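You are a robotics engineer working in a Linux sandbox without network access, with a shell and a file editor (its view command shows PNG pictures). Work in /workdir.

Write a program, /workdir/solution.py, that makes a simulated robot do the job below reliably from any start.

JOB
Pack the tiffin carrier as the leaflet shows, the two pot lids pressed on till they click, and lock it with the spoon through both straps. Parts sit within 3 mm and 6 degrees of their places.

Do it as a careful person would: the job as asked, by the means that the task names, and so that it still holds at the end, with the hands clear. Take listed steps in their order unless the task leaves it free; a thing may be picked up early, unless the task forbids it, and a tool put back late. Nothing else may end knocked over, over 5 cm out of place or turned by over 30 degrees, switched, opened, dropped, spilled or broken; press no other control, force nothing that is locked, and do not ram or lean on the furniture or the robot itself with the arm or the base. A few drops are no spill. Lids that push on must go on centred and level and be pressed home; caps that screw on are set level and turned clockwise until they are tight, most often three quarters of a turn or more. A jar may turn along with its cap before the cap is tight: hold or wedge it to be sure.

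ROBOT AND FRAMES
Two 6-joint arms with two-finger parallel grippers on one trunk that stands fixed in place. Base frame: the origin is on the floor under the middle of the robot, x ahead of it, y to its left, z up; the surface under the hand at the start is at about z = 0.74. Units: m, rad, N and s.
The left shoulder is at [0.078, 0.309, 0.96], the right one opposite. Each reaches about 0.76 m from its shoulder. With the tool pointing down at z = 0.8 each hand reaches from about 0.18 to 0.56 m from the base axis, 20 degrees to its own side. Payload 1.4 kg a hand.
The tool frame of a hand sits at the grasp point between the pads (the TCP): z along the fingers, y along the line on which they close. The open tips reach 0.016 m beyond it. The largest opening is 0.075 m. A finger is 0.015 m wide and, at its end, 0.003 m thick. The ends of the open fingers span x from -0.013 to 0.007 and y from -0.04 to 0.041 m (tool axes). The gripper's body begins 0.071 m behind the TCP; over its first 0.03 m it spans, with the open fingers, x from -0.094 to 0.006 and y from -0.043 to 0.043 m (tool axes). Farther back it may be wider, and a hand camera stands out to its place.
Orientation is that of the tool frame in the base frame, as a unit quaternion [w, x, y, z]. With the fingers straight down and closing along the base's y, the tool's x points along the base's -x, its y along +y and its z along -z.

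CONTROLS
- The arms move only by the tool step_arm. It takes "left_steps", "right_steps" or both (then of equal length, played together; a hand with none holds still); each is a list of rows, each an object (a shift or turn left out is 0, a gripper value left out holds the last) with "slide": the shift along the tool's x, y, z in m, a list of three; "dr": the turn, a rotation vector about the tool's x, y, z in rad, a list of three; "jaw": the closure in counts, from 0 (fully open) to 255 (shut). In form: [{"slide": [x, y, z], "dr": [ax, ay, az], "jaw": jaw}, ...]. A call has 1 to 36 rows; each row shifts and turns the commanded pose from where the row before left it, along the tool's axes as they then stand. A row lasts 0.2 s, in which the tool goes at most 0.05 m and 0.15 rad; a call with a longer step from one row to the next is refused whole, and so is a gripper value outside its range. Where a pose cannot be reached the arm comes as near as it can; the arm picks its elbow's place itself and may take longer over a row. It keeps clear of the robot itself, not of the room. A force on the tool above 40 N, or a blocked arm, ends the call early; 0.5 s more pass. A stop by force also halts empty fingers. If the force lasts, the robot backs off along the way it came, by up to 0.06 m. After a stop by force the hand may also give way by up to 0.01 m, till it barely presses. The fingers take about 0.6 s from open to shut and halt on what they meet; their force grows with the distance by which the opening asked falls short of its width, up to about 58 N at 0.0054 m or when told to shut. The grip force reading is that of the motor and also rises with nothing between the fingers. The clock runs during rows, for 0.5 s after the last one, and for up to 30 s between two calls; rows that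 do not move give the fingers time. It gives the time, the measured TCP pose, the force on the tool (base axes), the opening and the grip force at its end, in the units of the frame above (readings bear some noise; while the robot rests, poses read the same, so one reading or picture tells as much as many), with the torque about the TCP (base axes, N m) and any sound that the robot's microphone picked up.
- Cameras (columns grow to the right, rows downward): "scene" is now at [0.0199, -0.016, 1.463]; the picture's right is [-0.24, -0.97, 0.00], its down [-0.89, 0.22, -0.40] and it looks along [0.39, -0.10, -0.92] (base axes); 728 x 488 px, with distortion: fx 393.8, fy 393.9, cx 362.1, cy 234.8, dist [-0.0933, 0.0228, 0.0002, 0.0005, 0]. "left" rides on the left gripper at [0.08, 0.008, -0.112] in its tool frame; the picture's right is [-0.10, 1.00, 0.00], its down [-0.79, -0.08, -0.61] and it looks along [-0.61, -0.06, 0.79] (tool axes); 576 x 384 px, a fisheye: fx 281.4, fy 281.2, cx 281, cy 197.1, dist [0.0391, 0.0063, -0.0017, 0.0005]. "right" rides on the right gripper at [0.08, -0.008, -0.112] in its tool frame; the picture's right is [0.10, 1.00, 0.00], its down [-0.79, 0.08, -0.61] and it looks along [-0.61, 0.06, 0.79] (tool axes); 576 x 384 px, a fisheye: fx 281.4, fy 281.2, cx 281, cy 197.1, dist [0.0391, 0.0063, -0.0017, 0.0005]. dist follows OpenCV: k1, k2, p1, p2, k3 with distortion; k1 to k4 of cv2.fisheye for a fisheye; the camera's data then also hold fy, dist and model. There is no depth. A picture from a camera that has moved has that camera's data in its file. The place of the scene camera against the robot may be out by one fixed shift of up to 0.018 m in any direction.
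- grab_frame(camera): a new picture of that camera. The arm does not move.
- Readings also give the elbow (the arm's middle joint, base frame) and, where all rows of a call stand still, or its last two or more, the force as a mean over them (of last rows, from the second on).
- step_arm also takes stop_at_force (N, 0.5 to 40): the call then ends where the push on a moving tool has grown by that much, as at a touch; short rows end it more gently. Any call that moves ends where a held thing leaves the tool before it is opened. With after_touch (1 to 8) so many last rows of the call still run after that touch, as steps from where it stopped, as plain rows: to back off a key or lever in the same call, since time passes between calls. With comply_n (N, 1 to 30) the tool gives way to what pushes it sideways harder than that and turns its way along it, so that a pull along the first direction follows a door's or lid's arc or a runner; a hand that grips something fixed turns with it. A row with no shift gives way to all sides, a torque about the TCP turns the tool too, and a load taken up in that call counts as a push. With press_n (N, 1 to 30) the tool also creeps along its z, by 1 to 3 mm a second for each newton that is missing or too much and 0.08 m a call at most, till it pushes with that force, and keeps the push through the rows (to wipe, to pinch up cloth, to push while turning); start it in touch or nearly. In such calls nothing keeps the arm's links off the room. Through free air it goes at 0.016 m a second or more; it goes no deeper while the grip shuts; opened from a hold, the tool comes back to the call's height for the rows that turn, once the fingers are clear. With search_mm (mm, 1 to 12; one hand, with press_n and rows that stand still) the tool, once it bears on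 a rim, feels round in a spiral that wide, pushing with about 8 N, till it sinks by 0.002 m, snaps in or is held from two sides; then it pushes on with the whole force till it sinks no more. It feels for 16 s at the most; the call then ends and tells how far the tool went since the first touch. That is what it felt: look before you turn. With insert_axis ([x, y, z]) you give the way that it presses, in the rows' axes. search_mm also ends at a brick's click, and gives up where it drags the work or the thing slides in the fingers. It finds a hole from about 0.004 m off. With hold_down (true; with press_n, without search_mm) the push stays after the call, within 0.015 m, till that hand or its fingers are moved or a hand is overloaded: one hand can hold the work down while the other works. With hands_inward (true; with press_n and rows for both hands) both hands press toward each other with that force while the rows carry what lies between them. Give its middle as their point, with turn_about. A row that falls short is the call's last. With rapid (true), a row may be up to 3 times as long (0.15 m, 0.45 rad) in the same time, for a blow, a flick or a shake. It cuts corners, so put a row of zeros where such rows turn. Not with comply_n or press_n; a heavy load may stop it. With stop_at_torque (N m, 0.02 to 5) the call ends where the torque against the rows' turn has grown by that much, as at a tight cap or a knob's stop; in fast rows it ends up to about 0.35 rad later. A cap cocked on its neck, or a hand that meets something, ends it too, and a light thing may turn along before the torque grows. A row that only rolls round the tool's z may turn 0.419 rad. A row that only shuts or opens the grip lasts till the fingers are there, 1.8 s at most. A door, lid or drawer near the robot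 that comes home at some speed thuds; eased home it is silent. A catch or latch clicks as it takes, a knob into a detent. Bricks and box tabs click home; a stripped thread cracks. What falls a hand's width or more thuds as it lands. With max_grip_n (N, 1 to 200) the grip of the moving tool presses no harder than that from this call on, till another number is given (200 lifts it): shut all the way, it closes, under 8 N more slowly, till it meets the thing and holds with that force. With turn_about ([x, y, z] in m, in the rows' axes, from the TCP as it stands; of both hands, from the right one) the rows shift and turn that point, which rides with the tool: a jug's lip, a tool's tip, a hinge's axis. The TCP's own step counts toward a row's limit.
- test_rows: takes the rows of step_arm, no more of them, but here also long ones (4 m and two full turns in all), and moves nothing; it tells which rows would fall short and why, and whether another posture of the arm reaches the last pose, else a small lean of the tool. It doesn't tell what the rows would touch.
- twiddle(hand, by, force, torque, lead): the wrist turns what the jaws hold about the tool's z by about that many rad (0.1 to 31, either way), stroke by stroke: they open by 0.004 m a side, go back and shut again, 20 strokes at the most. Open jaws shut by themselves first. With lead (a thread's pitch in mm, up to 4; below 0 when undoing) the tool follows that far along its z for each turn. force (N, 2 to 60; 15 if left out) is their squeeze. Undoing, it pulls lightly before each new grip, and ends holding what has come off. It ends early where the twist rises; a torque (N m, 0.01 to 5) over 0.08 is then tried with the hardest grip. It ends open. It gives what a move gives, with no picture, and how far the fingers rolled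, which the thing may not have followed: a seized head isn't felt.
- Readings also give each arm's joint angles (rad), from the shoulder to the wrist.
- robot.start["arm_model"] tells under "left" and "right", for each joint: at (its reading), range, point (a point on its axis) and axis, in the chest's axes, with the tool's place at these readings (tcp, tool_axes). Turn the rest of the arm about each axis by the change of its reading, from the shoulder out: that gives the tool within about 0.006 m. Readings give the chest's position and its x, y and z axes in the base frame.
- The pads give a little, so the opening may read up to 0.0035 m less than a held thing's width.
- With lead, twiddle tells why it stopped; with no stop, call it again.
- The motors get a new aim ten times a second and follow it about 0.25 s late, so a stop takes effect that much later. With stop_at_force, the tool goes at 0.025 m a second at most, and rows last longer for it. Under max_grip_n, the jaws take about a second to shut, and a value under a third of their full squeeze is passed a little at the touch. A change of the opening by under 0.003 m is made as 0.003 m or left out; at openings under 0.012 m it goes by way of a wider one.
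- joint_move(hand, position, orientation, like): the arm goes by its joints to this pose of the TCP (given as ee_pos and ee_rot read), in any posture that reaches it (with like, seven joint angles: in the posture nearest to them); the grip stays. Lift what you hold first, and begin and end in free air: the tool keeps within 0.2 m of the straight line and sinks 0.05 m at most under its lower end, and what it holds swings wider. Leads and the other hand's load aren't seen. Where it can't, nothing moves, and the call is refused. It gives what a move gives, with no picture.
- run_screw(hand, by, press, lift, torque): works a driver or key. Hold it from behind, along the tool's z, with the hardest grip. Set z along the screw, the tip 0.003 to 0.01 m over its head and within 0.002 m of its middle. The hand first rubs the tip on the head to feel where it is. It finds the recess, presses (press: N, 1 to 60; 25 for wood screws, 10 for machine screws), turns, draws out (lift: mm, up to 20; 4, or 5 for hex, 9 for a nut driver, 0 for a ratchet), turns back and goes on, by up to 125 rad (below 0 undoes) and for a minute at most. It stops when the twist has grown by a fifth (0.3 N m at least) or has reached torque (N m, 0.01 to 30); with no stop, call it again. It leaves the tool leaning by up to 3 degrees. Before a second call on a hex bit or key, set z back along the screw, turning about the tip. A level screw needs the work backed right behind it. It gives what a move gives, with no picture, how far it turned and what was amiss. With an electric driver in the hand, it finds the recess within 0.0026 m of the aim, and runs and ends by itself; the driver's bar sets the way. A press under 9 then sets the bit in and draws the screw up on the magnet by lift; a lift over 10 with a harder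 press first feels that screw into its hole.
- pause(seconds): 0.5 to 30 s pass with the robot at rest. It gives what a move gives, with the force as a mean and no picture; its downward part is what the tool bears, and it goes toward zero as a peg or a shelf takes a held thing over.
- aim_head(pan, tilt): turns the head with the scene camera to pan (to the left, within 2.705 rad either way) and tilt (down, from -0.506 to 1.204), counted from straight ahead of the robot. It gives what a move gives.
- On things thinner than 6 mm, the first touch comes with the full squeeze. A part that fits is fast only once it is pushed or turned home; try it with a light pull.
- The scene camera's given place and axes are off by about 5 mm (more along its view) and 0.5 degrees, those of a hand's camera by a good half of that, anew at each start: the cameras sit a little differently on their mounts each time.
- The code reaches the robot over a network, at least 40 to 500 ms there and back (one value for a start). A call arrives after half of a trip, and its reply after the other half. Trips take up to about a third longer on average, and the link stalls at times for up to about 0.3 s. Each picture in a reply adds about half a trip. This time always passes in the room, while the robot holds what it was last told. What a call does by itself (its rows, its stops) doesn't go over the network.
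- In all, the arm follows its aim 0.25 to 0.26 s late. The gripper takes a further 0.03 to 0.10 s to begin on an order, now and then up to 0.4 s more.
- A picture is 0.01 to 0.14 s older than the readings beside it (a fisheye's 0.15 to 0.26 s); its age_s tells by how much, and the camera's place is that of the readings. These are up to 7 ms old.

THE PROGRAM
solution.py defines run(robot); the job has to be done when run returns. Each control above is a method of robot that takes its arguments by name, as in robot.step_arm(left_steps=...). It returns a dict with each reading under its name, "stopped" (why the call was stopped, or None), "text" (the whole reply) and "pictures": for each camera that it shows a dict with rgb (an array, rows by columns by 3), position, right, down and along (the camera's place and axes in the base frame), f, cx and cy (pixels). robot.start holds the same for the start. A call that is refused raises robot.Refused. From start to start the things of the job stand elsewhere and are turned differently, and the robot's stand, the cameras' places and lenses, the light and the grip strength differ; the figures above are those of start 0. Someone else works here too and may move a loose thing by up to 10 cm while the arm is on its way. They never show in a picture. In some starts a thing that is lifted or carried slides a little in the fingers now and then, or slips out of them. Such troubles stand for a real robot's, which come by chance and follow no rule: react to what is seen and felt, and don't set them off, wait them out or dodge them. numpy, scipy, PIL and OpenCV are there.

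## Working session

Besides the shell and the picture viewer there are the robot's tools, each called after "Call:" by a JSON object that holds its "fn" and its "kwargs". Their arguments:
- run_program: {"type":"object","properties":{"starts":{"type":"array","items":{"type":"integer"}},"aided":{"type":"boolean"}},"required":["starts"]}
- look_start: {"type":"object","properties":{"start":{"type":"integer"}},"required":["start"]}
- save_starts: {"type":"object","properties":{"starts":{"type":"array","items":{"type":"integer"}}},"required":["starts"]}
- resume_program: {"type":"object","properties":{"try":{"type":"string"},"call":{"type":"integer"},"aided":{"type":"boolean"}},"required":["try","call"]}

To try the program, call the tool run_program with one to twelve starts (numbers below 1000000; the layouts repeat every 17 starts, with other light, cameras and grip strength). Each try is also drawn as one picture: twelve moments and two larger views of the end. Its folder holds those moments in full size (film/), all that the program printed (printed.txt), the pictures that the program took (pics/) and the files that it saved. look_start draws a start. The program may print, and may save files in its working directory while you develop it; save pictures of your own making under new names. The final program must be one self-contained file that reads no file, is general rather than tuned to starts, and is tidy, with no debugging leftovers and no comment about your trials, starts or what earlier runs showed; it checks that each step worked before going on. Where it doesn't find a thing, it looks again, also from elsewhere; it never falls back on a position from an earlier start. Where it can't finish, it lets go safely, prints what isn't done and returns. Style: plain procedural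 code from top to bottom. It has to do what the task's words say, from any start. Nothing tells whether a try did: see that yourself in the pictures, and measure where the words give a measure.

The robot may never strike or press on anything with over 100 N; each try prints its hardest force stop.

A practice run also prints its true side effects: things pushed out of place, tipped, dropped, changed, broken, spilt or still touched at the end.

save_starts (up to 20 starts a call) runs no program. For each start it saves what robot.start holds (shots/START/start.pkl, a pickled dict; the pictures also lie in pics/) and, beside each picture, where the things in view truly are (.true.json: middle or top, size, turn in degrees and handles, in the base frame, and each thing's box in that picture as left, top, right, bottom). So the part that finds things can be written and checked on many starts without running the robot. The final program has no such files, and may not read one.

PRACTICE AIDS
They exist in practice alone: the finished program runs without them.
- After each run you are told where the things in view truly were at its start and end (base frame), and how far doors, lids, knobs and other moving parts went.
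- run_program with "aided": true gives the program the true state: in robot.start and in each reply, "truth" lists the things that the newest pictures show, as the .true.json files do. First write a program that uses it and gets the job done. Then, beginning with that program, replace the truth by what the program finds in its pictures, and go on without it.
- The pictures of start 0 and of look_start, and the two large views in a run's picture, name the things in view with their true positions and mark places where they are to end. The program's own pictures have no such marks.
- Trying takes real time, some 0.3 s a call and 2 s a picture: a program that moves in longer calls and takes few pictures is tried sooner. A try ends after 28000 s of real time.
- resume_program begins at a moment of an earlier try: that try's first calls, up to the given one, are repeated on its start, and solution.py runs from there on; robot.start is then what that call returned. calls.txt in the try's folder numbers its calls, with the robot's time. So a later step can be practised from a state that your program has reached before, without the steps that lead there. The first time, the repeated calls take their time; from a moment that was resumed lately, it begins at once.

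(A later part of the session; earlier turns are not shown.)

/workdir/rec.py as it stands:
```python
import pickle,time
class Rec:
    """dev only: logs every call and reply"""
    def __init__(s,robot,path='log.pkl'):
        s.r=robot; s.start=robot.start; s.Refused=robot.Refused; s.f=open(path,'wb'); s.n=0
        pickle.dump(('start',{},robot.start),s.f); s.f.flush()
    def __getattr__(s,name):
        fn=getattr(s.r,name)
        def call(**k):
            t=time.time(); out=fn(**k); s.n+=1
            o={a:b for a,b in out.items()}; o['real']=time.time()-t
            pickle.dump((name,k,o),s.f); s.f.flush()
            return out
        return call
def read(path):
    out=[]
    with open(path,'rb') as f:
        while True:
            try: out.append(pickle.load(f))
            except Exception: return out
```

```bash
cd /workdir; cat src/p6_find.py
```

```text
# ---------------------------------------------------------------- finding the parts

PLAN_X, PLAN_Y = np.arange(0.14, 0.8, 0.002), np.arange(-0.78, 0.62, 0.002)
KINDS = [TIERS, INNER_LIDS] + [(name,) for name in SHAPES if name not in TIERS + INNER_LIDS]


def plan_view(xs, ys, z):
    return np.stack(np.meshgrid(xs, ys, [z], indexing='ij'), -1)[:, :, 0]


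def pixels(picture, points):
    """Where points of the room lie in a picture, and which of them it shows."""
    X = apply(inverse(camera_located(picture)[0]), points)
    uv = project(picture, X).reshape(-1, points.shape[-2], 2)
    return uv, (sample(picture['clear'], uv) > 0) & (X[..., 2] > 0)


def add_hues(picture):
    """Notes for each pixel the logarithms of red and green over blue, less the table's, and if it shows the table."""
    logs = np.log(picture['image'] + 2)
    logs[..., :2] -= logs[..., 2:]
    uv, shown = pixels(picture, block_points(range(200, 600, 10), range(-500, 500, 10), (1000 * TABLE,)))
    tones = sample(logs, uv)[shown]
    logs -= np.median(tones[tones[:, 0] <= np.median(tones[:, 0])], 0)
    picture['hues'] = logs[..., :2].copy()
    picture['table'] = (np.abs(logs - (0.02, 0.01, -0.2)) < (0.15, 0.09, 0.65)).all(-1).astype(np.uint8)


def merit(picture, name, fit):
    """How well a fit bears out that the part stands there on the table: outline, colour and surroundings."""
    if not fit['found']:
        return 0
    shape, T = SHAPES[name], camera_located(picture)[0] @ fit['pose']
    uv, shown = pixels(picture, apply(T, shape['patch']))
    shown &= sample(picture['image'], uv).max(-1) < 245
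    hue = np.array(shape.get('hue', STEEL_HUE))
    off = np.median(sample(picture['hues'], uv)[shown], 0) - hue if shown.mean() > 0.5 else 0.2 * hue
    uv, shown = pixels(picture, apply(T, ring_points(shape['radius'] + 14, (-shape.get('raised', 0),))))
    bare = sample(picture['table'], uv)[shown].sum() / (shown.sum() + 1)
    return fit['found'] / (len(fit['edges']) + 4) - 1.5 * (off @ off) / (hue @ hue) - 1.5 * max(0, 0.45 - bare)


def rough_places(picture, name, count):
    """Where on the table the level outline of a part best fits a picture that is laid flat."""
    shape = SHAPES[name]
    edges = shape['edges'][(shape['edges'][:, 16] > 0) & (shape['edges'][:, 8] == 1)]
    edges = edges[edges[:, 2] == np.median(edges[:, 2])]
    ground = shape.get('raised', 0) * MM + TABLE
    uv, shown = pixels(picture, plan_view(PLAN_X, PLAN_Y, ground + edges[0, 2]))
    flat = cv2.GaussianBlur(sample(picture['image'], uv) @ edges[0, 12:15].astype(np.float32), (0, 0), 0.8)
    slope = np.stack(np.gradient(flat), -1)
    slope *= shown[..., None]
    slope /= np.linalg.norm(slope, axis=-1, keepdims=True) + 4
    half = int(shape['radius']) // 2 + 2
    slope = cv2.copyMakeBorder(slope, half, half, half, half, cv2.BORDER_CONSTANT)
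    yaws = np.arange(0, shape['period'], 3 * DEG) if shape['girth'] < shape['radius'] / 2 else [0]
    best, best_yaw = np.full(flat.shape, -np.inf), np.zeros(flat.shape)
    for yaw in yaws:
        turned, stencil = moved(edges, turn('z', yaw)), np.zeros((2 * half + 1, 2 * half + 1, 2), np.float32)
        np.add.at(stencil, tuple((turned[:, :2] / 0.002 + half).round().astype(int).T), -turned[:, 9:11])
        score = cv2.matchTemplate(slope, stencil, cv2.TM_CCORR) / len(edges)
        best, best_yaw = np.maximum(best, score), np.where(score > best, yaw, best_yaw)
    places = []
    while len(places) < count and best.max() > 0.15:
        i, j = np.unravel_index(np.argmax(best), best.shape)
        places.append(shift(PLAN_X[i], PLAN_Y[j], ground) @ turn('z', best_yaw[i, j]))
        best[max(0, i - 10):i + 11, max(0, j - 10):j + 11] = 0
    return places


def sighting(picture, name, place, in_view):
    """The fit of a part from a rough place, with the best of all its headings."""
    shape, sigma = SHAPES[name], standing(name, 3, 2)
    sigma[2] += 0.3 * np.sqrt(np.diag(belief['P'])[AT['scene']][2]) * (picture['camera'] == 'scene')
    fit = refit(picture, name, place, sigma, in_view)
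    if 'period' in shape and fit['found']:
        headings = fit['place'] @ turn('z', np.arange(0, 2 * np.pi, DEG))
        fit = max((refit(picture, name, guess, sigma, in_view) for guess in likeliest(picture, name, headings, shape['edges'], 3)),
                  key=lambda other: other['found'])
    return fit


def overlap(name, T, other, place):
    """Whether two parts would stand on each other."""
    spines = [apply(pose, block_points(np.linspace(-1, 1, 9) * (SHAPES[part]['radius'] - SHAPES[part]['girth']), [0], [0]))
              for part, pose in ((name, T), (other, place))]
    return cdist(spines[0][:, :2], spines[1][:, :2]).min() < 0.75 * (SHAPES[name]['girth'] + SHAPES[other]['girth']) * MM


def search(picture, verdict, names):
    """Looks all over the table for the named parts, and enters each where it fits better than it did."""
    in_view = blockers(picture['camera'])
    in_view = ({name: back for name, back in in_view[0].items() if name not in names}, in_view[1])
    taken = {name: pose_of(name) for name in in_view[0] if things[name]['carrier'] == 'table'}
    offers = [(merit(picture, name, verdict[name]) + 0.08, name, pose_of(name), None) for name in names if name in verdict]
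    offers += [(0, name, pose_of(name), None) for name in names if name in things and name not in verdict]
    for kind in KINDS:
        sought = [name for name in kind if name in names]
        for place in rough_places(picture, kind[0], len(kind) + 4) if sought else ():
            if not any(overlap(kind[0], place, *other) for other in taken.items()):
                fit = sighting(picture, kind[0], place, in_view)
                if fit['found'] and len(fit['edges']) > 0.7 * facing(SHAPES[kind[0]]['edges'], fit['pose']).sum():
                    offers += [(merit(picture, name, fit), name, fit['place'], fit) for name in sought]
    note_offers(offers)
    for worth, name, place, fit in sorted(offers, key=lambda offer: -offer[0]):
        if name in taken or (fit and worth < SHAPES[name].get('sure', 0.55)) or any(overlap(name, place, *other) for other in taken.items()):
            continue
        taken[name] = place
        if fit:
            enter(picture, name, place)
    for name in set(names) - set(taken):
        things.pop(name, None)


def enter(picture, name, place):
    """Takes a part into the filter at the place where a picture shows it."""
    T = upright(inverse(pose_of('table')) @ place)
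    T[2, 3] = SHAPES[name].get('raised', 0) * MM
    set_thing(name, 'table', T, standing(name, 15, 4 if 'period' in SHAPES[name] else 0.01))
    fit = match(picture, SHAPES[name]['edges'], located(name), blockers(picture['camera']))
    if convincing(fit):
        absorb(fit)


# ---------------------------------------------------------------- whatever else stands on the table

MAP_X, MAP_Y, MAP_Z = np.arange(0.21, 0.95, 0.01), np.arange(-0.9, 0.8, 0.01), TABLE + np.arange(0, 0.3, 0.01)


def carve(picture, solid):
    """Clears the cells of the room through which a picture shows the table or a known part."""
    eye, sight = camera_located(picture)[0], 0.7 if picture['camera'] in SIDE else 1.5
    free = cv2.morphologyEx(picture['table'], cv2.MORPH_CLOSE, np.ones((2, 2))) * np.float32(sight)
    for name in things:
        top = apply(pose_of(name), np.vstack([SHAPES[name]['points'], SHAPES[name]['edges'][:, :3]]))
        X = apply(inverse(eye), np.vstack([top, top * (1, 1, 0) + TABLE * UP]))
        if X[:, 2].min() > 0.03:
            hull, far = cv2.convexHull(project(picture, X).round().astype(np.int32)), np.linalg.norm(X, axis=1).max()
            patch = cv2.fillConvexPoly(np.zeros_like(free), hull, min(sight, far + 0.03))
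            free = np.maximum(free, cv2.dilate(patch, np.ones((9, 9))))
    free = cv2.erode(free * picture['clear'], cv2.getStructuringElement(cv2.MORPH_ELLIPSE, (9, 9)))
    for level, z in zip(solid, MAP_Z):
        cells = plan_view(MAP_X, MAP_Y, z)
        uv, shown = pixels(picture, cells)
        level &= ~(shown & (np.linalg.norm(cells - eye[:3, 3], axis=-1) < sample(free, uv)))


def map_room(solid):
    """Keeps the surface of what is left standing on the table, and the wall at the table's right end."""
    room['wall'] = MAP_Y[np.argmax((~solid[0]).sum(0) > 8)]
    solid[:3] = np.maximum.accumulate(solid[2::-1])[::-1]
    solid = np.minimum.accumulate(solid)
    k, i, j = np.nonzero(solid & ~binary_erosion(solid, border_value=1) & (MAP_Y > room['wall'] + 0.03))
    kept = (k < 5) | ((k + i + j) % 2 == 0)
    rest = apply(pose_of('spoon'), block_points(np.linspace(-58, 48, 12), (-11, 11), (0,)))
    room['clutter'] = balls(np.vstack([np.c_[MAP_X[i], MAP_Y[j], MAP_Z[k]][kept], rest]), 0.004)


# ---------------------------------------------------------------- looking around

VIEWS = [(hand, x, y * SIDE[hand], yaw * SIDE[hand]) for hand in ('right', 'left')
         for x, y, yaw in ((0.28, 0.44, -0.25), (0.3, 0.33, 0.35), (0.42, 0.22, 0), (0.3, 0.1, -0.7))]


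def inspect(robot, camera, thorough=False):
    """Takes a picture and searches it for the parts that are missing or no longer where they were."""
    picture = picture_of(robot, camera)
    if camera in SIDE:
        study_fingers(picture)
    verdict = study(picture)
    add_hues(picture)
    doubted = [name for name in verdict if things[name]['carrier'] == 'table' and (thorough or not verdict[name]['good'])]
    search(picture, verdict, missing() + doubted)
    return picture


def missing():
    return [name for name in SHAPES if name not in things]


def view_from(robot, view, thorough=False):
    hand, x, y, yaw = view
    park(robot, OTHER[hand])
    go(robot, hand, readings_for(hand, shift(x, y, 1.05) @ pointing(yaw, 0.08)), 0.075)
    return inspect(robot, hand, thorough)


def find_missing(robot):
    """Looks from the head and then from one viewpoint after another, till every part has been seen."""
    for aside in (0, 0.05):
        for hand in SIDE:
            if missing():
                park(robot, hand)
        if missing():
            inspect(robot, 'scene')
        for hand, x, y, yaw in VIEWS:
            if missing():
                view_from(robot, (hand, x + aside, y, yaw - 6 * aside * SIDE[hand]))
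    if missing():
        raise Trouble('not found: ' + ', '.join(missing()))


def survey(robot):
    """Finds the parts and maps all else, with the hands above anything that may stand on the table."""
    room.update(ground=0.98, wall=-0.63, clutter=np.zeros((0, 4)))
    for hand in SIDE:
        slide(robot, hand, [shift(z=max(0.01, 1.06 - pose_of(hand)[2, 3])) @ pose_of(hand)], 0.15)
    for hand in SIDE:
        park(robot, hand)
    robot.aim_head(pan=-0.05, tilt=1.1)
    room['head'] = inspect(robot, 'scene')['position']
    solid = np.ones((len(MAP_Z), len(MAP_X), len(MAP_Y)), bool)
    for view in VIEWS:
        carve(view_from(robot, view, thorough=True), solid)
    park(robot, 'left')
    find_missing(robot)
    carve(inspect(robot, 'scene'), solid)
    map_room(solid)
    room['ground'] = TABLE + 0.04


def note_offers(offers):
    pass
```

```bash
cd /workdir; cat src/p7_work.py; cat solution.py; cat devrun.py
```

```text
# ---------------------------------------------------------------- the parts' ways into the carrier
# A stop on a part's way: the thing it is reckoned from, the place on that and the tolerance (mm).
# The last stop is where the part is to stay. Tiers and the top lid enter between the straps from
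# the side, so that they cannot catch on the straps' tips.

def stop(reference, place, tolerance, degrees=1.0):
    turns = degrees * np.array([DEG, DEG, max(0.8 * DEG, 0.015 * tolerance[1])])
    return dict(reference=reference, pose=shift(*np.array(place) * MM), tolerance=np.r_[np.array(tolerance) * MM, turns])


def straight_down(reference, heights, y=0, short=1.8):
    """From a loose stop to a fine one just above an opening, and on into it."""
    tolerances = [(2.5, 2.5, 4), (0.8, 0.8, 1.5)] + [(2, 2, 3)] * (len(heights) - 3) + [(2, 2, short)]
    return [stop(reference, (0, y, z), tolerance) for z, tolerance in zip(heights, tolerances)]


def spoon_way():
    """Fine stops just before each strap, and steps all along so short that a blocked one cannot tip the carrier."""
    fine = {157: ((1.2, 0.9, 0.5), 0.6), 37: ((1.5, 1.2, 0.8), 0.7), 14: ((1, 4, 4), 2)}
    return [stop('frame', (176, 0, 211), (3, 1.5, 1.5))] + [
        stop('frame', (x, 0, 208.5), *fine.get(x, ((4, 3, 3.5), 1.6))) for x in (157, 147, 135, 122, 104, 86, 66, 52, 37, 27, 14)]


def tier_way(below):
    z = 3.5 if below == 'frame' else 45
    return [stop('frame', (0, 58, 240), (8, 8, 8)), stop('frame', (0, 58, 200), (3, 6, 4)), stop('frame', (0, 24, 198.5), (1.5, 3, 1.5)),
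            stop('frame', (0, 0, 198.5), (2.5, 2, 3)), stop('frame', (0, 0, 180), (3, 3, 5)),
            stop(below, (0, 0, z + 8.5), (0.7, 0.7, 2)), stop(below, (0, 0, z), (2, 2, 1.8))]


def inner_lid_way(tier):
    return [stop('frame', (0, 0, 238), (3, 3, 4))] + straight_down(tier, (0, 55, 44, 27.8))[1:]


WAYS = {'rice tier': tier_way('frame'), 'inner lid 1': inner_lid_way('rice tier'),
        'curry tier': tier_way('rice tier'), 'inner lid 2': inner_lid_way('curry tier'),
        'chapati tier': tier_way('curry tier'), 'inner lid 3': inner_lid_way('chapati tier'),
        'empty tier': tier_way('chapati tier'),
        'red pot': straight_down('empty tier', (68, 20, 8.8), 25.3), 'green pot': straight_down('empty tier', (68, 20, 8.8), -25.3),
        'red lid': straight_down('red pot', (66, 29.5, 19), short=3),
        'green lid': straight_down('green pot', (66, 29.5, 19), short=3),
        'top lid': [stop('frame', (0, 55, 240), (8, 8, 8)), stop('frame', (0, 55, 204), (1.5, 6, 3)),
                    stop('empty tier', (0, 0, 55), (0.8, 0.8, 1.5)), stop('empty tier', (0, 0, 44.5), (2, 2, 2))],
        'handle': straight_down('frame', (245, 231, 220, 207)),
        'spoon': spoon_way()}


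def rise_of(name):
    """How far above its grasp a hand comes and goes."""
    return max(60, SHAPES[name]['height'] - SHAPES[name]['hold'][2] + 25) * MM


def table_way(name, spot, yaw):
    """The way down onto a spot of the table."""
    T = shift(*spot) @ turn('z', yaw)
    drop = max(0, 10 - SHAPES[name]['hold'][2]) * MM
    return [dict(stop('table', (0, 0, 0), (4, 4, 4.5)), pose=shift(z=z) @ T) for z in (rise_of(name), drop)]


def poses_of(way):
    return np.array([pose_of(at['reference']) @ at['pose'] for at in way])


def like(name, T, near):
    """The likeness of a part's pose T whose heading is closest to that of the pose near."""
    angle = heading(inverse(T) @ near)
    return T @ turn('z', angle - wrap(angle, SHAPES[name]['period']) if 'period' in SHAPES[name] else angle)


def goal_at(name, at):
    return like(name, poses_of([at])[0], pose_of(name))


def miss_at(name, at):
    """How far a part is off a stop: its shift and turn in the stop's axes."""
    goal = poses_of([at])[0]
    return to_six(inverse(goal) @ like(name, pose_of(name), goal))


def plan(name, way):
    """The next leg for a part: along its way or, where no grasp serves well, to a spot between."""
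    picks = options(name, shift(z=np.array([rise_of(name), 0])) @ pose_of(name))
    puts = options(name, poses_of(way), HANDS if way[-1]['reference'] == 'table' else ('right',))
    best = dict(best_leg(picks, puts), way=way)
    total, between, DETOUR = best['cost'], [], 4 if name == 'spoon' else 1
    if total > DETOUR + picks['least'].min() + puts['least'].min():
        for spot in free_spots(name, HANDOVER, 10):
            for yaw in np.arange(0, SHAPES[name].get('period', 0.1) - 0.01, np.pi / 6):
                down = table_way(name, spot, yaw)
                middle = options(name, poses_of(down))
                between.append((DETOUR + pair_bounds(picks, middle).min() + pair_bounds(middle, puts).min(), middle, down))
    for bound, middle, down in sorted(between, key=lambda entry: entry[0])[:15]:
        if bound < total - 0.5:
            second = best_leg(middle, puts, total - DETOUR)['cost']
            first = best_leg(picks, middle, total - DETOUR - second) if second < np.inf else dict(cost=np.inf)
            if DETOUR + first['cost'] + second < total:
                best, total = dict(first, way=down), DETOUR + first['cost'] + second
    if total == np.inf:
        raise Trouble(f'no hand can take the {name} to its place')
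    return best


HANDOVER = (0.33, 0.0)

# ---------------------------------------------------------------- picking up and putting down

def weight_of(name):
    return (0, 0, -9.81 * SHAPES[name]['mass'])


def absent(fit):
    return fit is not None and fit['share'] < 0.4 and len(fit['edges']) > 20


def holding(hand, name):
    return arms[hand]['gap'] == 0 and abs(arms[hand]['width'] / MM - SHAPES[name]['thickness']) < 5 and arms[hand]['width'] > 1.2 * MM


def reach_for(robot, hand, name, grasp, rise, tolerance):
    """Brings the open hand to a height above its grasp on a part, looking and correcting in turn."""
    hold = shift(*(grasp @ PINCH)[:3, 3])
    slide(robot, hand, [shift(z=rise) @ pose_of(name) @ grasp])
    for _ in range(4):
        if absent(look(robot, hand).get(name)):
            raise Trouble(f'the {name} is not where it was')
        if settle(robot, hand, inverse(grasp) @ hold, shift(z=rise) @ pose_of(name) @ hold, tolerance, 3):
            return
    if (np.abs(to_six(inverse(shift(z=rise) @ pose_of(name) @ hold) @ pose_of(hand) @ inverse(grasp) @ hold)) > 2 * tolerance).any():
        raise Trouble(f'the {hand} hand does not get to the {name}')


def pick(robot, hand, name, grasp):
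    """Takes a part by a grasp (the tool's pose on the part) and lifts it."""
    shape = SHAPES[name]
    park(robot, OTHER[hand])
    go(robot, hand, readings_for(hand, shift(z=rise_of(name)) @ pose_of(name) @ grasp), opening(name))
    fit = look(robot, hand).get(name)
    if fit is not None and not fit['good']:
        raise Trouble(f'the {name} is not where it was')
    reach_for(robot, hand, name, grasp, rise_of(name) - 0.03, spread(2.5, 4, 2, 2))
    lowest = apply(pose_of(name) @ grasp, block_points((-6, 7), (-opening(name) / MM / 2, opening(name) / MM / 2), (16,)))[:, 2].min()
    reach_for(robot, hand, name, grasp, max(0, TABLE - lowest), spread(1.8, 1.4, 1.5, 1.5) * np.where(np.arange(6) == 1, 0.6 if name == 'spoon' else 1, 1))
    fingers(robot, hand, 0, max_grip_n=shape.get('grip', 200))
    if not holding(hand, name):
        raise Trouble(f'the fingers missed the {name}')
    set_thing(name, hand, relative(name, hand), spread(2, 1.5, 1.5, 2))
    arms[hand]['load_at'] = apply(relative(name, hand), UP[None] * 0.3 * shape['height'] * MM)[0]
    look(robot, hand)
    slide(robot, hand, [shift(z=0.008) @ pose_of(hand)], load=weight_of(name))
    slide(robot, hand, [shift(z=0.055) @ pose_of(hand)])
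    doubt(name, spread(1.5, 1.5, 2, 1.5))
    look(robot, hand)
    if not holding(hand, name):
        raise Trouble(f'the {name} has slipped out')


def tool_for(hand, name, T):
    """The tool's pose that brings the part in the hand to the pose T."""
    return T @ inverse(relative(name, hand))


def look_inside(robot, hand, way):
    """A look while a part may be touching the carrier and shifting it; the full carrier hardly moves."""
    if way is WAYS['spoon']:
        doubt('frame', spread(0.2, 0.03, 0.05, 0.1))
        return look(robot, OTHER[hand], 'scene', hand)
    if way[-1]['reference'] != 'table':
        doubt('frame', spread(0.6, 0.1, 0.2, 0.6))
    return look(robot, hand)


def loosen(hand, name):
    """Allows for a part having swung between the fingers."""
    doubt(name, np.array([MM, 0, MM, 0, 1.5 * DEG, 0]), relative(hand, name) @ PINCH)


def watch(robot, hand, name, way):
    """Sends the other hand to look on from the side, since the spoon's tip is hidden from the hand that holds it."""
    postures = readings_for(hand, tool_for(hand, name, poses_of(way)[[0, 5, -1]]))
    line = apply(pose_of('frame'), block_points((-60, 0, 60, 120, 180), (0,), (213,)))
    head_view = balls(np.linspace(line, room['head'], 20).reshape(-1, 3), -0.01)
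    others = np.vstack([surroundings(), head_view] + [arm_balls(hand, q) for q in postures])
    go(robot, OTHER[hand], vantage(OTHER[hand], line[2], heading(pose_of('frame')), others))
    loosen(hand, name)


def strap_tips():
    return apply(pose_of('frame'), block_points((-60, 60), (0,), (215,)))


def step_toward(hand, name, goal, tolerance):
    """The joint step that brings the leading point of the part in the hand to where it is at the pose goal."""
    nose = shift(SHAPES[name].get('nose', 0) * MM)
    tolerance = tolerance if 'period' in SHAPES[name] else np.r_[tolerance[:5], 0.3]
    return best_step(hand, inverse(pose_of(hand)) @ like(name, pose_of(name), goal) @ nose, goal @ nose, tolerance)


def align(robot, hand, name, way, at):
    """Nudges and looks in turn till the part in the hand is at a stop."""
    for _ in range(4):
        for count in range(4):
            step = step_toward(hand, name, poses_of([at])[0], at['tolerance'])
            if not step.any():
                break
            nudge(robot, hand, step)
        if count == 0:
            return
        look_inside(robot, hand, way)
        if way[-1]['reference'] != 'table' and np.linalg.norm(strap_tips() - room['tips'], axis=1).max() > 0.007:
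            raise Trouble('the carrier is being pushed')


def advance(robot, hand, name, way, start, end, last):
    """Goes from one stop to the next, if near by the joints that keep the line best; tells whether the part got there."""
    for beyond in (0.002 * (last and name != 'spoon'), 0.003):
        a, b = poses_of([start, end])
        line = unit((inverse(b) @ a)[:3, 3])
        goal, turns = b @ shift(*-beyond * line), np.array([1, 0.8, 0.6] if name == 'spoon' else [1.5, 1.5, 1.2]) * DEG
        if np.linalg.norm(goal[:3, 3] - pose_of(name)[:3, 3]) > 0.026:
            slide(robot, hand, [tool_for(hand, name, like(name, goal, pose_of(name)))])
        else:
            nudge(robot, hand, step_toward(hand, name, goal, np.r_[(0.5 + 2 * line ** 2) * MM, turns]), free=False)
        if name == 'spoon' and miss_at(name, end)[:3] @ line > 0.006:
            note('step', name, end)
            return False
        look_inside(robot, hand, way)
        note('step', name, end)
        if not holding(hand, name):
            raise Trouble(f'the {name} has slipped out')
        if miss_at(name, end)[:3] @ line < max(end['tolerance'][:3] @ line ** 2, 0 if last else 0.004):
            return True
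    return False


TAPS = 1.3 * np.array([(0, 0), (0, 1), (0, -1), (1, 0), (-1, 0), (0, 2), (1.4, -1.4), (1.4, 1.4), (-1.4, 1.4), (-1.4, -1.4), (0, 0)])


def follow(robot, hand, name, way):
    """Leads a part from stop to stop; where it is held up, it goes back and tries a little to the side."""
    offset = np.zeros(3)
    for index in range(len(way) - 1):
        a, b = poses_of(way[index:index + 2])
        across = np.delete(np.eye(3), np.argmax(np.abs(inverse(b) @ a)[:3, 3]), 0)
        for aside in offset + TAPS * MM @ across:
            start, end = [dict(at, pose=at['pose'] @ shift(*aside)) for at in way[index:index + 2]]
            align(robot, hand, name, way, start)
            note('aligned', name, way[index])
            if index == len(way) - 2 or name == 'spoon' and index in (1, 9):
                checkpoint(robot, name + ' hover')
            if advance(robot, hand, name, way, start, end, index == len(way) - 2):
                offset = aside
                break
            note('BLOCKED', name, end)
            slide(robot, hand, [shift(*(poses_of([start])[0] - pose_of(name))[:3, 3]) @ pose_of(hand)])
            loosen(hand, name)
            doubt('frame', spread(0.5, 0, 0, 0.3))
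            look_inside(robot, hand, way)
        else:
            raise Trouble(f'the {name} does not go in')
    if way is WAYS['spoon']:
        align(robot, hand, name, way, end)


def put(robot, hand, name, way, end):
    """Takes the part in the hand along its way; end is the likeness in which it is to arrive."""
    go(robot, hand, readings_for(hand, tool_for(hand, name, like(name, poses_of(way)[0], end))))
    if way is WAYS['spoon']:
        watch(robot, hand, name, way)
    verdict = look_inside(robot, hand, way)
    if way[-1]['reference'] != 'table' and not any(verdict[part]['good'] for part in verdict if part == 'frame' or packed(part)):
        raise Trouble('the carrier is not where it was')
    room['tips'], arms[hand]['clicked'] = strap_tips(), False
    try:
        follow(robot, hand, name, way)
        if 'pot' in way[-1]['reference']:
            press(robot, hand, name, way)
    except Trouble:
        back_out(robot, hand, name, way)
        raise


def press(robot, hand, name, way):
    """Presses a pot's lid harder and harder, till it clicks."""
    for force in (8, 14, 19, 24, 29, 34):
        if not arms[hand]['clicked']:
            drive(robot, hand, arms[hand]['q'][None], 0.02, (0, 0, force))
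            note(f'press {force}', name, way[-1])
    drive(robot, hand, arms[hand]['q'][None], load=(0, 0, 0))
    if not arms[hand]['clicked']:
        raise Trouble(f'the {name} does not click')


def back_out(robot, hand, name, way):
    """Goes back along a way to its first stop, without turning the hand."""
    places, here = poses_of(way)[:, :3, 3], pose_of(name)[:3, 3]
    passed = np.argmin(rod_distance(here[None], places[:-1], places[1:]))
    slide(robot, hand, [shift(*place - here) @ pose_of(hand) for place in places[passed::-1]], 0.04)


def let_go(robot, hand, name, way):
    at = way[-1]
    if np.abs(arms[hand]['load']).max() > 1.5:
        drive(robot, hand, arms[hand]['q'][None], load=(0, 0, 0))
    arms[hand]['load'] = np.zeros(3)
    fingers(robot, hand, opening(name))
    set_thing(name, at['reference'], like(name, relative(name, at['reference']), at['pose']), spread(1.5, 1.5, 1.2, 1.5))
    above = max(rise_of(name), -np.diff(poses_of(way)[[0, -1], 2, 3])[0])
    for up in (0.025, above - 0.025):
        slide(robot, hand, [shift(z=up) @ pose_of(hand)], 0.08)
        look_inside(robot, hand, way)
        note('left', name, at)
    for flat in ('frame', name):
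        if things[flat]['carrier'] == 'table':
            lay_flat(flat)


def carry(robot, name, way):
    """Takes a part along a way or, where it has to change grasps, to a spot between."""
    leg = plan(name, way)
    hand = leg['hand']
    print('=====', name, hand, round(leg['cost'], 1), 'lean %.0f' % (tilt(leg['grasp'] @ DOWN) / DEG), leg['grasp'][:3, 3] / MM,
          leg['way'][-1]['reference'], leg['end'][:2, 3] / MM)
    set_turned(name, inverse(pose_of(name)) @ leg['start'])
    pick(robot, hand, name, leg['grasp'])
    print('  in hand', to_six(leg['grasp'] @ relative(name, hand)) * (1e3, 1e3, 1e3, 57, 57, 57), arms[hand]['width'])
    put(robot, hand, name, leg['way'], leg['end'])
    let_go(robot, hand, name, leg['way'])


# ---------------------------------------------------------------- after a mishap

def set_aside(robot, hand, name):
    """Stands the part in the hand on a free spot of the table."""
    grasp, best = inverse(relative(name, hand)), (np.inf, None, None)
    for spot in free_spots(name, pose_of(name)[:2, 3], 12):
        for yaw in np.arange(0, SHAPES[name].get('period', 0.1) - 0.01, np.pi / 6):
            way = table_way(name, spot, yaw)
            cost, end = full_cost(options(name, poses_of(way), (hand,), grasp), (HANDS.index(hand), 0))
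            best = min(best, (cost, way, end), key=lambda entry: entry[0])
    if best[1] is None:
        raise Trouble(f'no room to set the {name} down')
    put(robot, hand, name, *best[1:])
    let_go(robot, hand, name, best[1])


def recover(robot, name):
    """Frees the hands and finds the part again."""
    for hand in SIDE:
        held = things[name]['carrier'] == hand and holding(hand, name)
        if not held and arms[hand]['gap'] == 0:
            arms[hand]['load'] = np.zeros(3)
            fingers(robot, hand, opening(name))
        if travel(arms[hand]['q'], PARKED) > 0.03:
            slide(robot, hand, [shift(z=0.05) @ pose_of(hand)])
        if held:
            inspect(robot, 'scene')
            set_aside(robot, hand, name)
    if things[name]['carrier'] in SIDE:
        set_thing(name, 'table', shift(*pose_of(name)[:2, 3]) @ turn('z', heading(pose_of(name))), standing(name, 8, 8))
    for hand in SIDE:
        park(robot, hand)
    inspect(robot, 'scene')


# ---------------------------------------------------------------- the job

def packed(name):
    return name in things and things[name]['carrier'] in SHAPES


def siting():
    """The next errand for standing the frame where the right hand works best: straps nearly in line with that arm."""
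    out = pose_of('frame')[:2, 3] - SHOULDER['right'][:2, 3]
    skew = wrap(np.arctan2(out[1], out[0]) - 168 * DEG - heading(pose_of('frame')), np.pi)
    reach, angle = grid(np.arange(0.335, 0.4, 0.005), np.arange(0, 56, 1) * DEG)
    spots = SHOULDER['right'][:2, 3] + reach[:, None] * np.c_[np.cos(angle), np.sin(angle)]
    fixed = (cdist(spots, room['clutter'][:, :2]) - room['clutter'][:, 3]).min(1) - 0.062
    nearest = np.argmin(np.linalg.norm(spots - pose_of('frame')[:2, 3], axis=1))
    if abs(skew) < 8 * DEG and np.linalg.norm(spots[nearest] - pose_of('frame')[:2, 3]) < 0.012 and fixed[nearest] > 0.07:
        if np.cos(np.arctan2(out[1], out[0]) - heading(pose_of('frame'))) > 0:
            set_turned('frame', turn('z', np.pi))
        return None
    gaps = {name: cdist(spots, apply(pose_of(name), SHAPES[name]['points'])[:, :2]).min(1) - 0.062 for name in things if name != 'frame'}
    costs = ((reach - 0.36) / 0.035) ** 2 + (angle - 0.5) ** 2 + 30 * np.maximum(0, 1 - fixed / 0.1)
    for name, gap in gaps.items():
        costs += np.where(gap < 0.012, 30 if name == 'spoon' else 2.5, np.maximum(0, 1.5 - gap / 0.016))
    best = np.argmin(costs)
    for name, gap in gaps.items():
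        if gap[best] < 0.012:
            T = pose_of(name)
            return name, table_way(name, free_spots(name, T[:2, 3], 1, [(*spots[best], TABLE, 0.075)])[0], heading(T))
    return 'frame', table_way('frame', spots[best], angle[best] - 168 * DEG)


def next_errand():
    """The next part to be moved, and its way; parts that later ones hide are no longer looked for."""
    done = list(itertools.takewhile(packed, WAYS))
    for i, name in enumerate(done):
        things[name]['covered'] = any(later in TIERS + ('top lid',) for later in done[i + 1:])
    name = list(WAYS)[len(done)]
    return (None if done else siting()) or (name, WAYS[name])


def pack(robot):
    mishaps = 0
    while not packed('spoon'):
        checkpoint(robot, 'errand')
        inspect(robot, 'scene')
        find_missing(robot)
        name, way = next_errand()
        try:
            carry(robot, name, way)
        except Trouble as trouble:
            print(f'Mishap with the {name}: {trouble}.')
            mishaps += 1
            if mishaps > 7:
                raise
            recover(robot, name)


def note(*a):
    pass


def checkpoint(*a):
    pass
import sys
sys.path.insert(0,'/workdir')
from devrun import *
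def run(robot):
    out=sys.stdout; sys.stdout=open('trace.txt','w',buffering=1)
    try:
        if robot.start['t']>0.5:
            resume=json.load(open('/workdir/resume.json')); run_,call=resume['run'],resume['call']
            load(f'/workdir/runs/{run_}/ck_{call}.pkl'); robot=hook(robot,first=call)
        else:
            robot=hook(robot); begin_belief(); begin_arms(robot); survey(robot)
        pack(robot)
        for h in SIDE: park(robot,h)
        C.look(robot,'scene')
    except Exception: traceback.print_exc(file=sys.stdout)
    sys.stdout.close(); sys.stdout=out
    L=open('trace.txt').read().split('\n')
    print('\n'.join([l[:150] for l in L if l.startswith('Mishap') or 'REENTER' in l or 'SLIP' in l][:12]+[l[:150] for l in L if l.startswith('=====')][-1:]+[l[:200] for l in L[-2:]]))
"""dev only: logging, overlays, truth initialisation, checkpoints"""
import sys,os,time,pickle,glob,json,traceback
sys.path.insert(0,'/workdir'); sys.path.insert(0,'/workdir/tools')
os.environ['OMP_NUM_THREADS']='1'; os.environ['OPENBLAS_NUM_THREADS']='1'
import numpy as np, cv2
cv2.setNumThreads(1)
import core as C
from core import *
from dev import draw,label,layout,truth_list,NAMES
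from rec import Rec
np.set_printoptions(precision=1,suppress=True,linewidth=200)
U=np.r_[[1e3]*3,[1/DEG]*3]
N={'pic':0}
def fm(v,d=1): return '['+' '.join(f'{x:.{d}f}' for x in v)+']'
def hook(robot,overlay=True,first=0):
    R=Rec(robot); R.n=first; st=C.study; sd=C.send
    os.makedirs('ov',exist_ok=True); SF=open('states.pkl','wb')
    def study(p,*a,**k):
        before=pickle.dumps((dict(belief,P=belief['P'].astype(np.float32)),arms,things))
        v=st(p,*a,**k); N['pic']+=1
        pickle.dump((R.n,p['camera'],before,{n:(f['pose'],f['good'],f['share'],things[n]['carrier']) for n,f in v.items()}),SF); SF.flush()
        print(f"   p[{R.n}] {p['camera']}",' '.join(f"{a[:3]}{a[-1]}{'' if f['good'] else '!'}:{f['share']:.2f}/{f['surprise']:.0f}" for a,f in v.items() if not f['good'] or f['surprise']>8 or things[a]['carrier']!='table' or a=='frame'),flush=True)
        if overlay: cv2.imwrite(f"ov/{R.n:04d}{p['camera'][0]}.jpg",label(draw(p,v,1.5),f"{p['camera']} call {R.n}"),[cv2.IMWRITE_JPEG_QUALITY,85])
        return v
    def send(robot,hand,rows,**k):
        r=sd(robot,hand,rows,**k); a=arms[hand]
        txt=r['text']; snd=[l for l in txt.split('\n') if 'sound' in l.lower() or 'hear' in l.lower() or 'short' in l.lower() or 'click' in l.lower()]
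        print(f"   m[{R.n}] t={r['t']:.0f} {hand[0]} rows {len(rows)} miss {fm((a['q']-a.get('wanted',a['q']))*1e3,0)} bias {fm(a['bias']*1e3,0)} w {a['width']*1e3:.1f} F {fm(r[hand+'_force'])}",*snd,flush=True)
        return r
    def note(tag,name,at):
        print(f"  {tag}[{R.n}] {name} @{at['reference'][:5]} {at['pose'][0,3]*1e3:.0f},{at['pose'][2,3]*1e3:.0f}: {fm(miss_at(name,at)*U)} +-{fm(uncertainty(name,at['reference'])[:5]*U[:5])}",flush=True)
    def checkpoint(robot,name): save(R,name.replace(' ','_'))
    en=C.enter
    def enter(p,name,place):
        if name in things: print(f"  REENTER[{R.n}] {name} {p['camera']} moved {fm((place[:2,3]-pose_of(name)[:2,3])*1e3,0)} turned {wrap(heading(place)-heading(pose_of(name)),SHAPES[name].get('period',1e-9))/DEG:.0f}",flush=True)
        en(p,name,place)
    C.enter=enter; C.study=study; C.send=send; C.note=note; C.checkpoint=checkpoint
    return R
def which_layout(robot):
    p=np.array(robot.start['right_ee_pos']+robot.start['left_ee_pos'])
    return int(np.argmin([np.abs(p-np.array(o['right_ee_pos']+o['left_ee_pos'])).sum() for o in (pickle.load(open(f'/workdir/shots/{s}/start.pkl','rb')) for s in range(17))]))
def save(R,name):
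    pickle.dump((belief,arms,things,dict(room)),open(f'ck_{R.n}.pkl','wb')); print(f' == checkpoint {name} at call {R.n}')
def load(path):
    for d,s in zip((belief,arms,things,room),pickle.load(open(path,'rb'))): d.clear(); d.update(s)
    room.setdefault('head',np.array([0.02,-0.016,1.463]))
def six(T): return to_six(T)*U
def truth_init(lay):
    items=layout(lay)
    for n,T in truth_list(items).items(): set_thing(n,'table',T,spread(1,0.2,0.1,1 if 'period' in SHAPES[n] else 0.01))
    F=pose_of('frame')
    if np.sin(heading(F)+0.5)>0: set_turned('frame',turn('z',np.pi))
    cl=[]
    for t in items:
        if NAMES.get(t['name'],t['name']) in SHAPES or t['name'] in ('inner lid','tiffin leaflet','spoon rest') or 'centre' not in t or t['centre'][1]>0.8: continue
        s=np.array(t['size'])/2
        P=np.column_stack(grid(*[np.linspace(-a,a,int(2*a/0.02)+2) for a in s])); cl.append(apply(shift(*t['centre'])@turn('z',t['yaw']*DEG),P))
    far=max(0.63,max(pose_of(n)[0,3]+0.07 for n in things if -0.42<pose_of(n)[1,3]<0.0))
    cl.append(block_points((far*1e3,),np.arange(-430,0,20),np.arange(740,1010,20)))
    room['clutter']=balls(np.vstack(cl),0.005)
def first_survey(robot,start):
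    for h,s in SIDE.items():
        p=prepare(start['pictures'][h],h); study_fingers(p); C.study(p)
    for h,s in SIDE.items():
        for y,yaw in ((0.12,-0.7),(0.33,0.3)):
            go(robot,h,readings_for(h,shift(0.3,y*s,1.03)@pointing(yaw*s,0.25))); p=picture_of(robot,h); study_fingers(p); C.study(p)
        park(robot,h)
```

```bash
cd /workdir/tools; export OMP_NUM_THREADS=1; cat s9.py; cat n3.py; cat s8.py; cat s7.py; cat dev.py; ls ../runs | tail -20
```

```text
"""plans for all parts per layout, with the least elbow bend"""
import sys; sys.path.insert(0,'/workdir')
from devrun import *
import dev
for lay in eval(sys.argv[1]):
    begin_belief(); dev.set_arms(pickle.load(open(f'/workdir/shots/{lay}/start.pkl','rb')))
    room.update(ground=TABLE+0.04,wall=-0.66); truth_init(lay)
    for h in SIDE: arms[h].update(q=PARKED)
    if missing():
        extra={2:{'red pot':(0.747,0.279)}}.get(lay,{})
        for n,p in extra.items(): set_thing(n,'table',shift(*p),0.001)
    print(lay,'missing',missing(),end=': ',flush=True); t0=time.time(); legs=0
    for n in missing():
        set_thing(n,WAYS[n][-1]['reference'],WAYS[n][-1]['pose'],0.001) if False else set_thing(n,'table',shift(*free_spots(n,(0.4,0.2),1)[0]),0.001)
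    while not packed('spoon') and legs<40:
        name,way=next_errand(); legs+=1
        try: leg=plan(name,way)
        except Trouble as e: print('FAIL',name,end=' '); set_thing(name,way[-1]['reference'],way[-1]['pose'],0.001); continue
        h=leg['hand']; q=readings_for(h,shift(z=np.array([rise_of(name),0]))@leg['start']@leg['grasp']); b=(q[:,2]-CRANK).min()
        if b<0.75 or leg['cost']>3.5 or name=='spoon': print(f"{name[:3]}{name[-1]} {h[0]} c{leg['cost']:.1f} l{np.arctan2(*( (leg['grasp'][:3,:3].T@UP)[[0,2]]*-1))/DEG:.0f} b{b:.2f} >{leg['way'][-1]['reference'][:3]} |",end=' ',flush=True)
        at=leg['way'][-1]; set_thing(name,at['reference'],at['pose'],0.001)
    print(f'legs {legs} {time.time()-t0:.0f}s',flush=True)
import sys; sys.path.insert(0,'/workdir')
from devrun import *
import dev
np.set_printoptions(precision=2)
for lay,name,leans in ((2,'red pot',range(44,64,3)),(4,'red pot',range(44,64,3)),(7,'inner lid 3',range(36,60,4)),(16,'top lid',range(-8,40,8)),(4,'spoon',range(-40,41,10)),(13,'spoon',range(-40,41,10)),(14,'spoon',range(-40,41,10)),(15,'spoon',range(-40,41,10))):
    begin_belief(); dev.set_arms(pickle.load(open(f'/workdir/shots/{lay}/start.pkl','rb')))
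    room.update(ground=TABLE+0.04,wall=-0.66); truth_init(lay)
    if name not in things: set_thing(name,'table',shift(0.747,0.279),0.001)
    T=pose_of(name); print(lay,name,T[:3,3],heading(T)/DEG); h='left' if T[1,3]>0 else 'right'; sh=SHAPES[name]
    for n in list(things):
        if n!=name: things.pop(n)
    others=surroundings((name,)); own=balls(apply(T,sh['points']))
    for lean in leans:
        best=[]
        for yaw in (range(0,360,10) if name!='spoon' else (0,180)):
          for roll in ((0,) if name!='spoon' else (-8,8)):
            G=T@shift(*np.array(sh['hold'])*MM)@turn('x',roll*DEG)@pointing(yaw*DEG,lean*DEG)@inverse(PINCH)
            q=readings_for(h,shift(z=np.array([0.06,0.03,0]))@G); b=q[:,2]-CRANK
            if np.delete(np.minimum(q-LOWEST,HIGHEST-q),2,1).min()>0.03: best.append((b.min(),yaw,*b,clearance(h,q,opening(name),others).min()*1e3,clearance(h,q[-1:],opening(name),own)[0]*1e3))
        if best: print('  ',lean,np.array(max(best)[1:]))
from dev import *
run=sys.argv[1]; lo,hi=map(int,sys.argv[2:4])
for n,cam,pic,before,res in states(run):
    if lo<=n<=hi:
        restore(before); a=relative('spoon','frame')@shift(-0.0925,0,0.00475); p=prepare(pic,cam); v=study(p); b=relative('spoon','frame')@shift(-0.0925,0,0.00475)
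        U=np.r_[[1e3]*3,[57.3]*3]
        print(n,cam[0],'tip',(to_six(a)*U).round(1),'->',(to_six(b)*U).round(1),' '.join(f"{k[:3]}{'' if f['good'] else '!'}{f['found']:.0f}/{len(f['edges'])}s{f['surprise']:.0f}" for k,f in v.items()),arms['right']['q'].round(2) if cam=='left' else '')
from dev import *
run,name=sys.argv[1:3]; lo,hi=map(int,sys.argv[3:5])
for n,cam,pic,before,res in states(run):
    if lo<=n<=hi and cam!='scene':
        restore(before); p=prepare(pic,cam); v=study(p)
        T=relative(name,cam); h=np.array(SHAPES[name]['hold'])*MM
        b=apply(T,np.array([[h[0],h[1],0.006]]))[0]*1e3
        print(n,'bowl top in tool',b.round(1),'up',T[:3,2].round(2),'+-',(uncertainty(name,cam)*np.r_[[1e3]*3,[57]*3]).round(1),'tcp',(pose_of(cam)[:3,3]*1e3).round(1),'w',round(arms[cam]['width']*1e3,1), things[name]['carrier'])
import sys,json,pickle,time,glob
sys.path.insert(0,'/workdir')
import numpy as np, cv2
import core as C
from core import *
from rec import read
np.set_printoptions(precision=2,suppress=True,linewidth=170)
NAMES={'tiffin frame':'frame','green chutney pot':'green pot','red pickle pot':'red pot','carrying handle':'handle','locking spoon':'spoon','green pot lid':'green lid','red pot lid':'red lid'}
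def truth_list(items):
    out={};n=0
    for t in items:
        name=NAMES.get(t['name'],t['name'])
        if name=='inner lid': n+=1; name=f'inner lid {n}'
        if name in SHAPES and 'centre' in t:
            out[name]=shift(t['centre'][0],t['centre'][1],t['foot_top_z'][0]-TABLE)@turn('z',t['yaw']*DEG)
    return out
def layout(start):
    items=[]
    for s in range(start%17,51,17):
        for f in sorted(glob.glob(f'/workdir/shots/{s}/pics/*.true.json'),reverse=True):
            for t in json.load(open(f))['things']:
                if not any(u['name']==t['name'] and np.hypot(u['centre'][0]-t['centre'][0],u['centre'][1]-t['centre'][1])<0.02 for u in items): items.append(t)
    return items
def set_arms(o):
    for h in SIDE:
        q=np.delete(o[h+'_joint angles'],2)
        T=shift(*o[h+'_ee_pos']); w,x,y,z=o[h+'_ee_rot']; T[:3,:3]=Rotation.from_quat([x,y,z,w]).as_matrix()
        if h in arms and 'q' in arms[h] and belief: loosen_play(h,q-arms[h]['q'])
        arms.setdefault(h,dict(load=np.zeros(3),load_at=np.zeros(3)))
        arms[h].update(q=q,width=o[h+'_gripper_width'])
def draw(pic,verdict,scale=2,allthings=False):
    im=cv2.resize((255*(pic['rgb'][:,:,::-1]/255.)**0.7).astype(np.uint8),None,fx=scale,fy=scale,interpolation=cv2.INTER_CUBIC)
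    for name,f in verdict.items():
        uv=project(pic,apply(f['pose'],f['edges'][:,:3]))
        for p,h in zip(uv,f['hits']):
            col=((0,255,0) if h>0.5 else (0,0,255)) if f.get('good',True) else ((255,255,0) if h>0.5 else (255,0,255))
            cv2.circle(im,tuple(((p+0.5)*scale*16-8).round().astype(int)),16,col,-1,cv2.LINE_AA,4)
    if 'clear' in pic:
        m=cv2.resize(pic['clear'],None,fx=scale,fy=scale,interpolation=cv2.INTER_NEAREST); cs,_=cv2.findContours(m,cv2.RETR_LIST,cv2.CHAIN_APPROX_SIMPLE); cv2.drawContours(im,cs,-1,(0,160,255),1)
    return im if pic['camera']=='scene' else im[::-1,::-1].copy()
def sheet(ims,W=1730,f='/workdir/view/a.png'):
    x=y=hh=0; pos=[]
    for im in ims:
        if x+im.shape[1]>W: x=0;y+=hh+2;hh=0
        pos.append((x,y)); x+=im.shape[1]; hh=max(hh,im.shape[0])
    S=np.zeros((y+hh,max(p[0]+im.shape[1] for p,im in zip(pos,ims)),3),np.uint8)
    for im,(x,y) in zip(ims,pos): S[y:y+im.shape[0],x:x+im.shape[1]]=im
    cv2.imwrite(f,S)
def label(im,s): cv2.putText(im,str(s),(5,16),0,0.55,(0,255,255),1); return im
def states(run):
    d=glob.glob(f'/workdir/runs/{run}*')[0]; L=read(d+'/log.pkl'); S=read(d+'/states.pkl'); first=S[0][0]-1 if L[0][2]['t']>0.5 else 0
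    for n,cam,before,res in S:
        o=L[n-first][2] if L[n-first][0]=='grab_frame' else L[0][2]
        if cam in o.get('pictures',{}): yield n,cam,o['pictures'][cam],before,res
def restore(before):
    for d,s in zip((belief,arms,things),pickle.loads(before)): d.clear(); d.update(s)
    belief['P']=belief['P'].astype(float)
room.update(ground=TABLE,wall=-2,clutter=np.zeros((0,4)))
def survey_pictures(run):
    L=read(glob.glob(f'/workdir/runs/{run}*')[0]+'/log.pkl')
    for n,k,o in L:
        if n!='grab_frame' or 'left_joint angles' in o: set_arms(o)
        if n=='grab_frame': yield prepare(o['pictures'][k['camera']],k['camera'])
014_start23
014_start27
014_start28
014_start32
015_start23
015_start32
016_start23
017_start32
018_start32
019_start32
020_start32
021_start32
022_start32
023_start52
023_start54
023_start56
023_start58
023_start61
023_start64
024_start52
```

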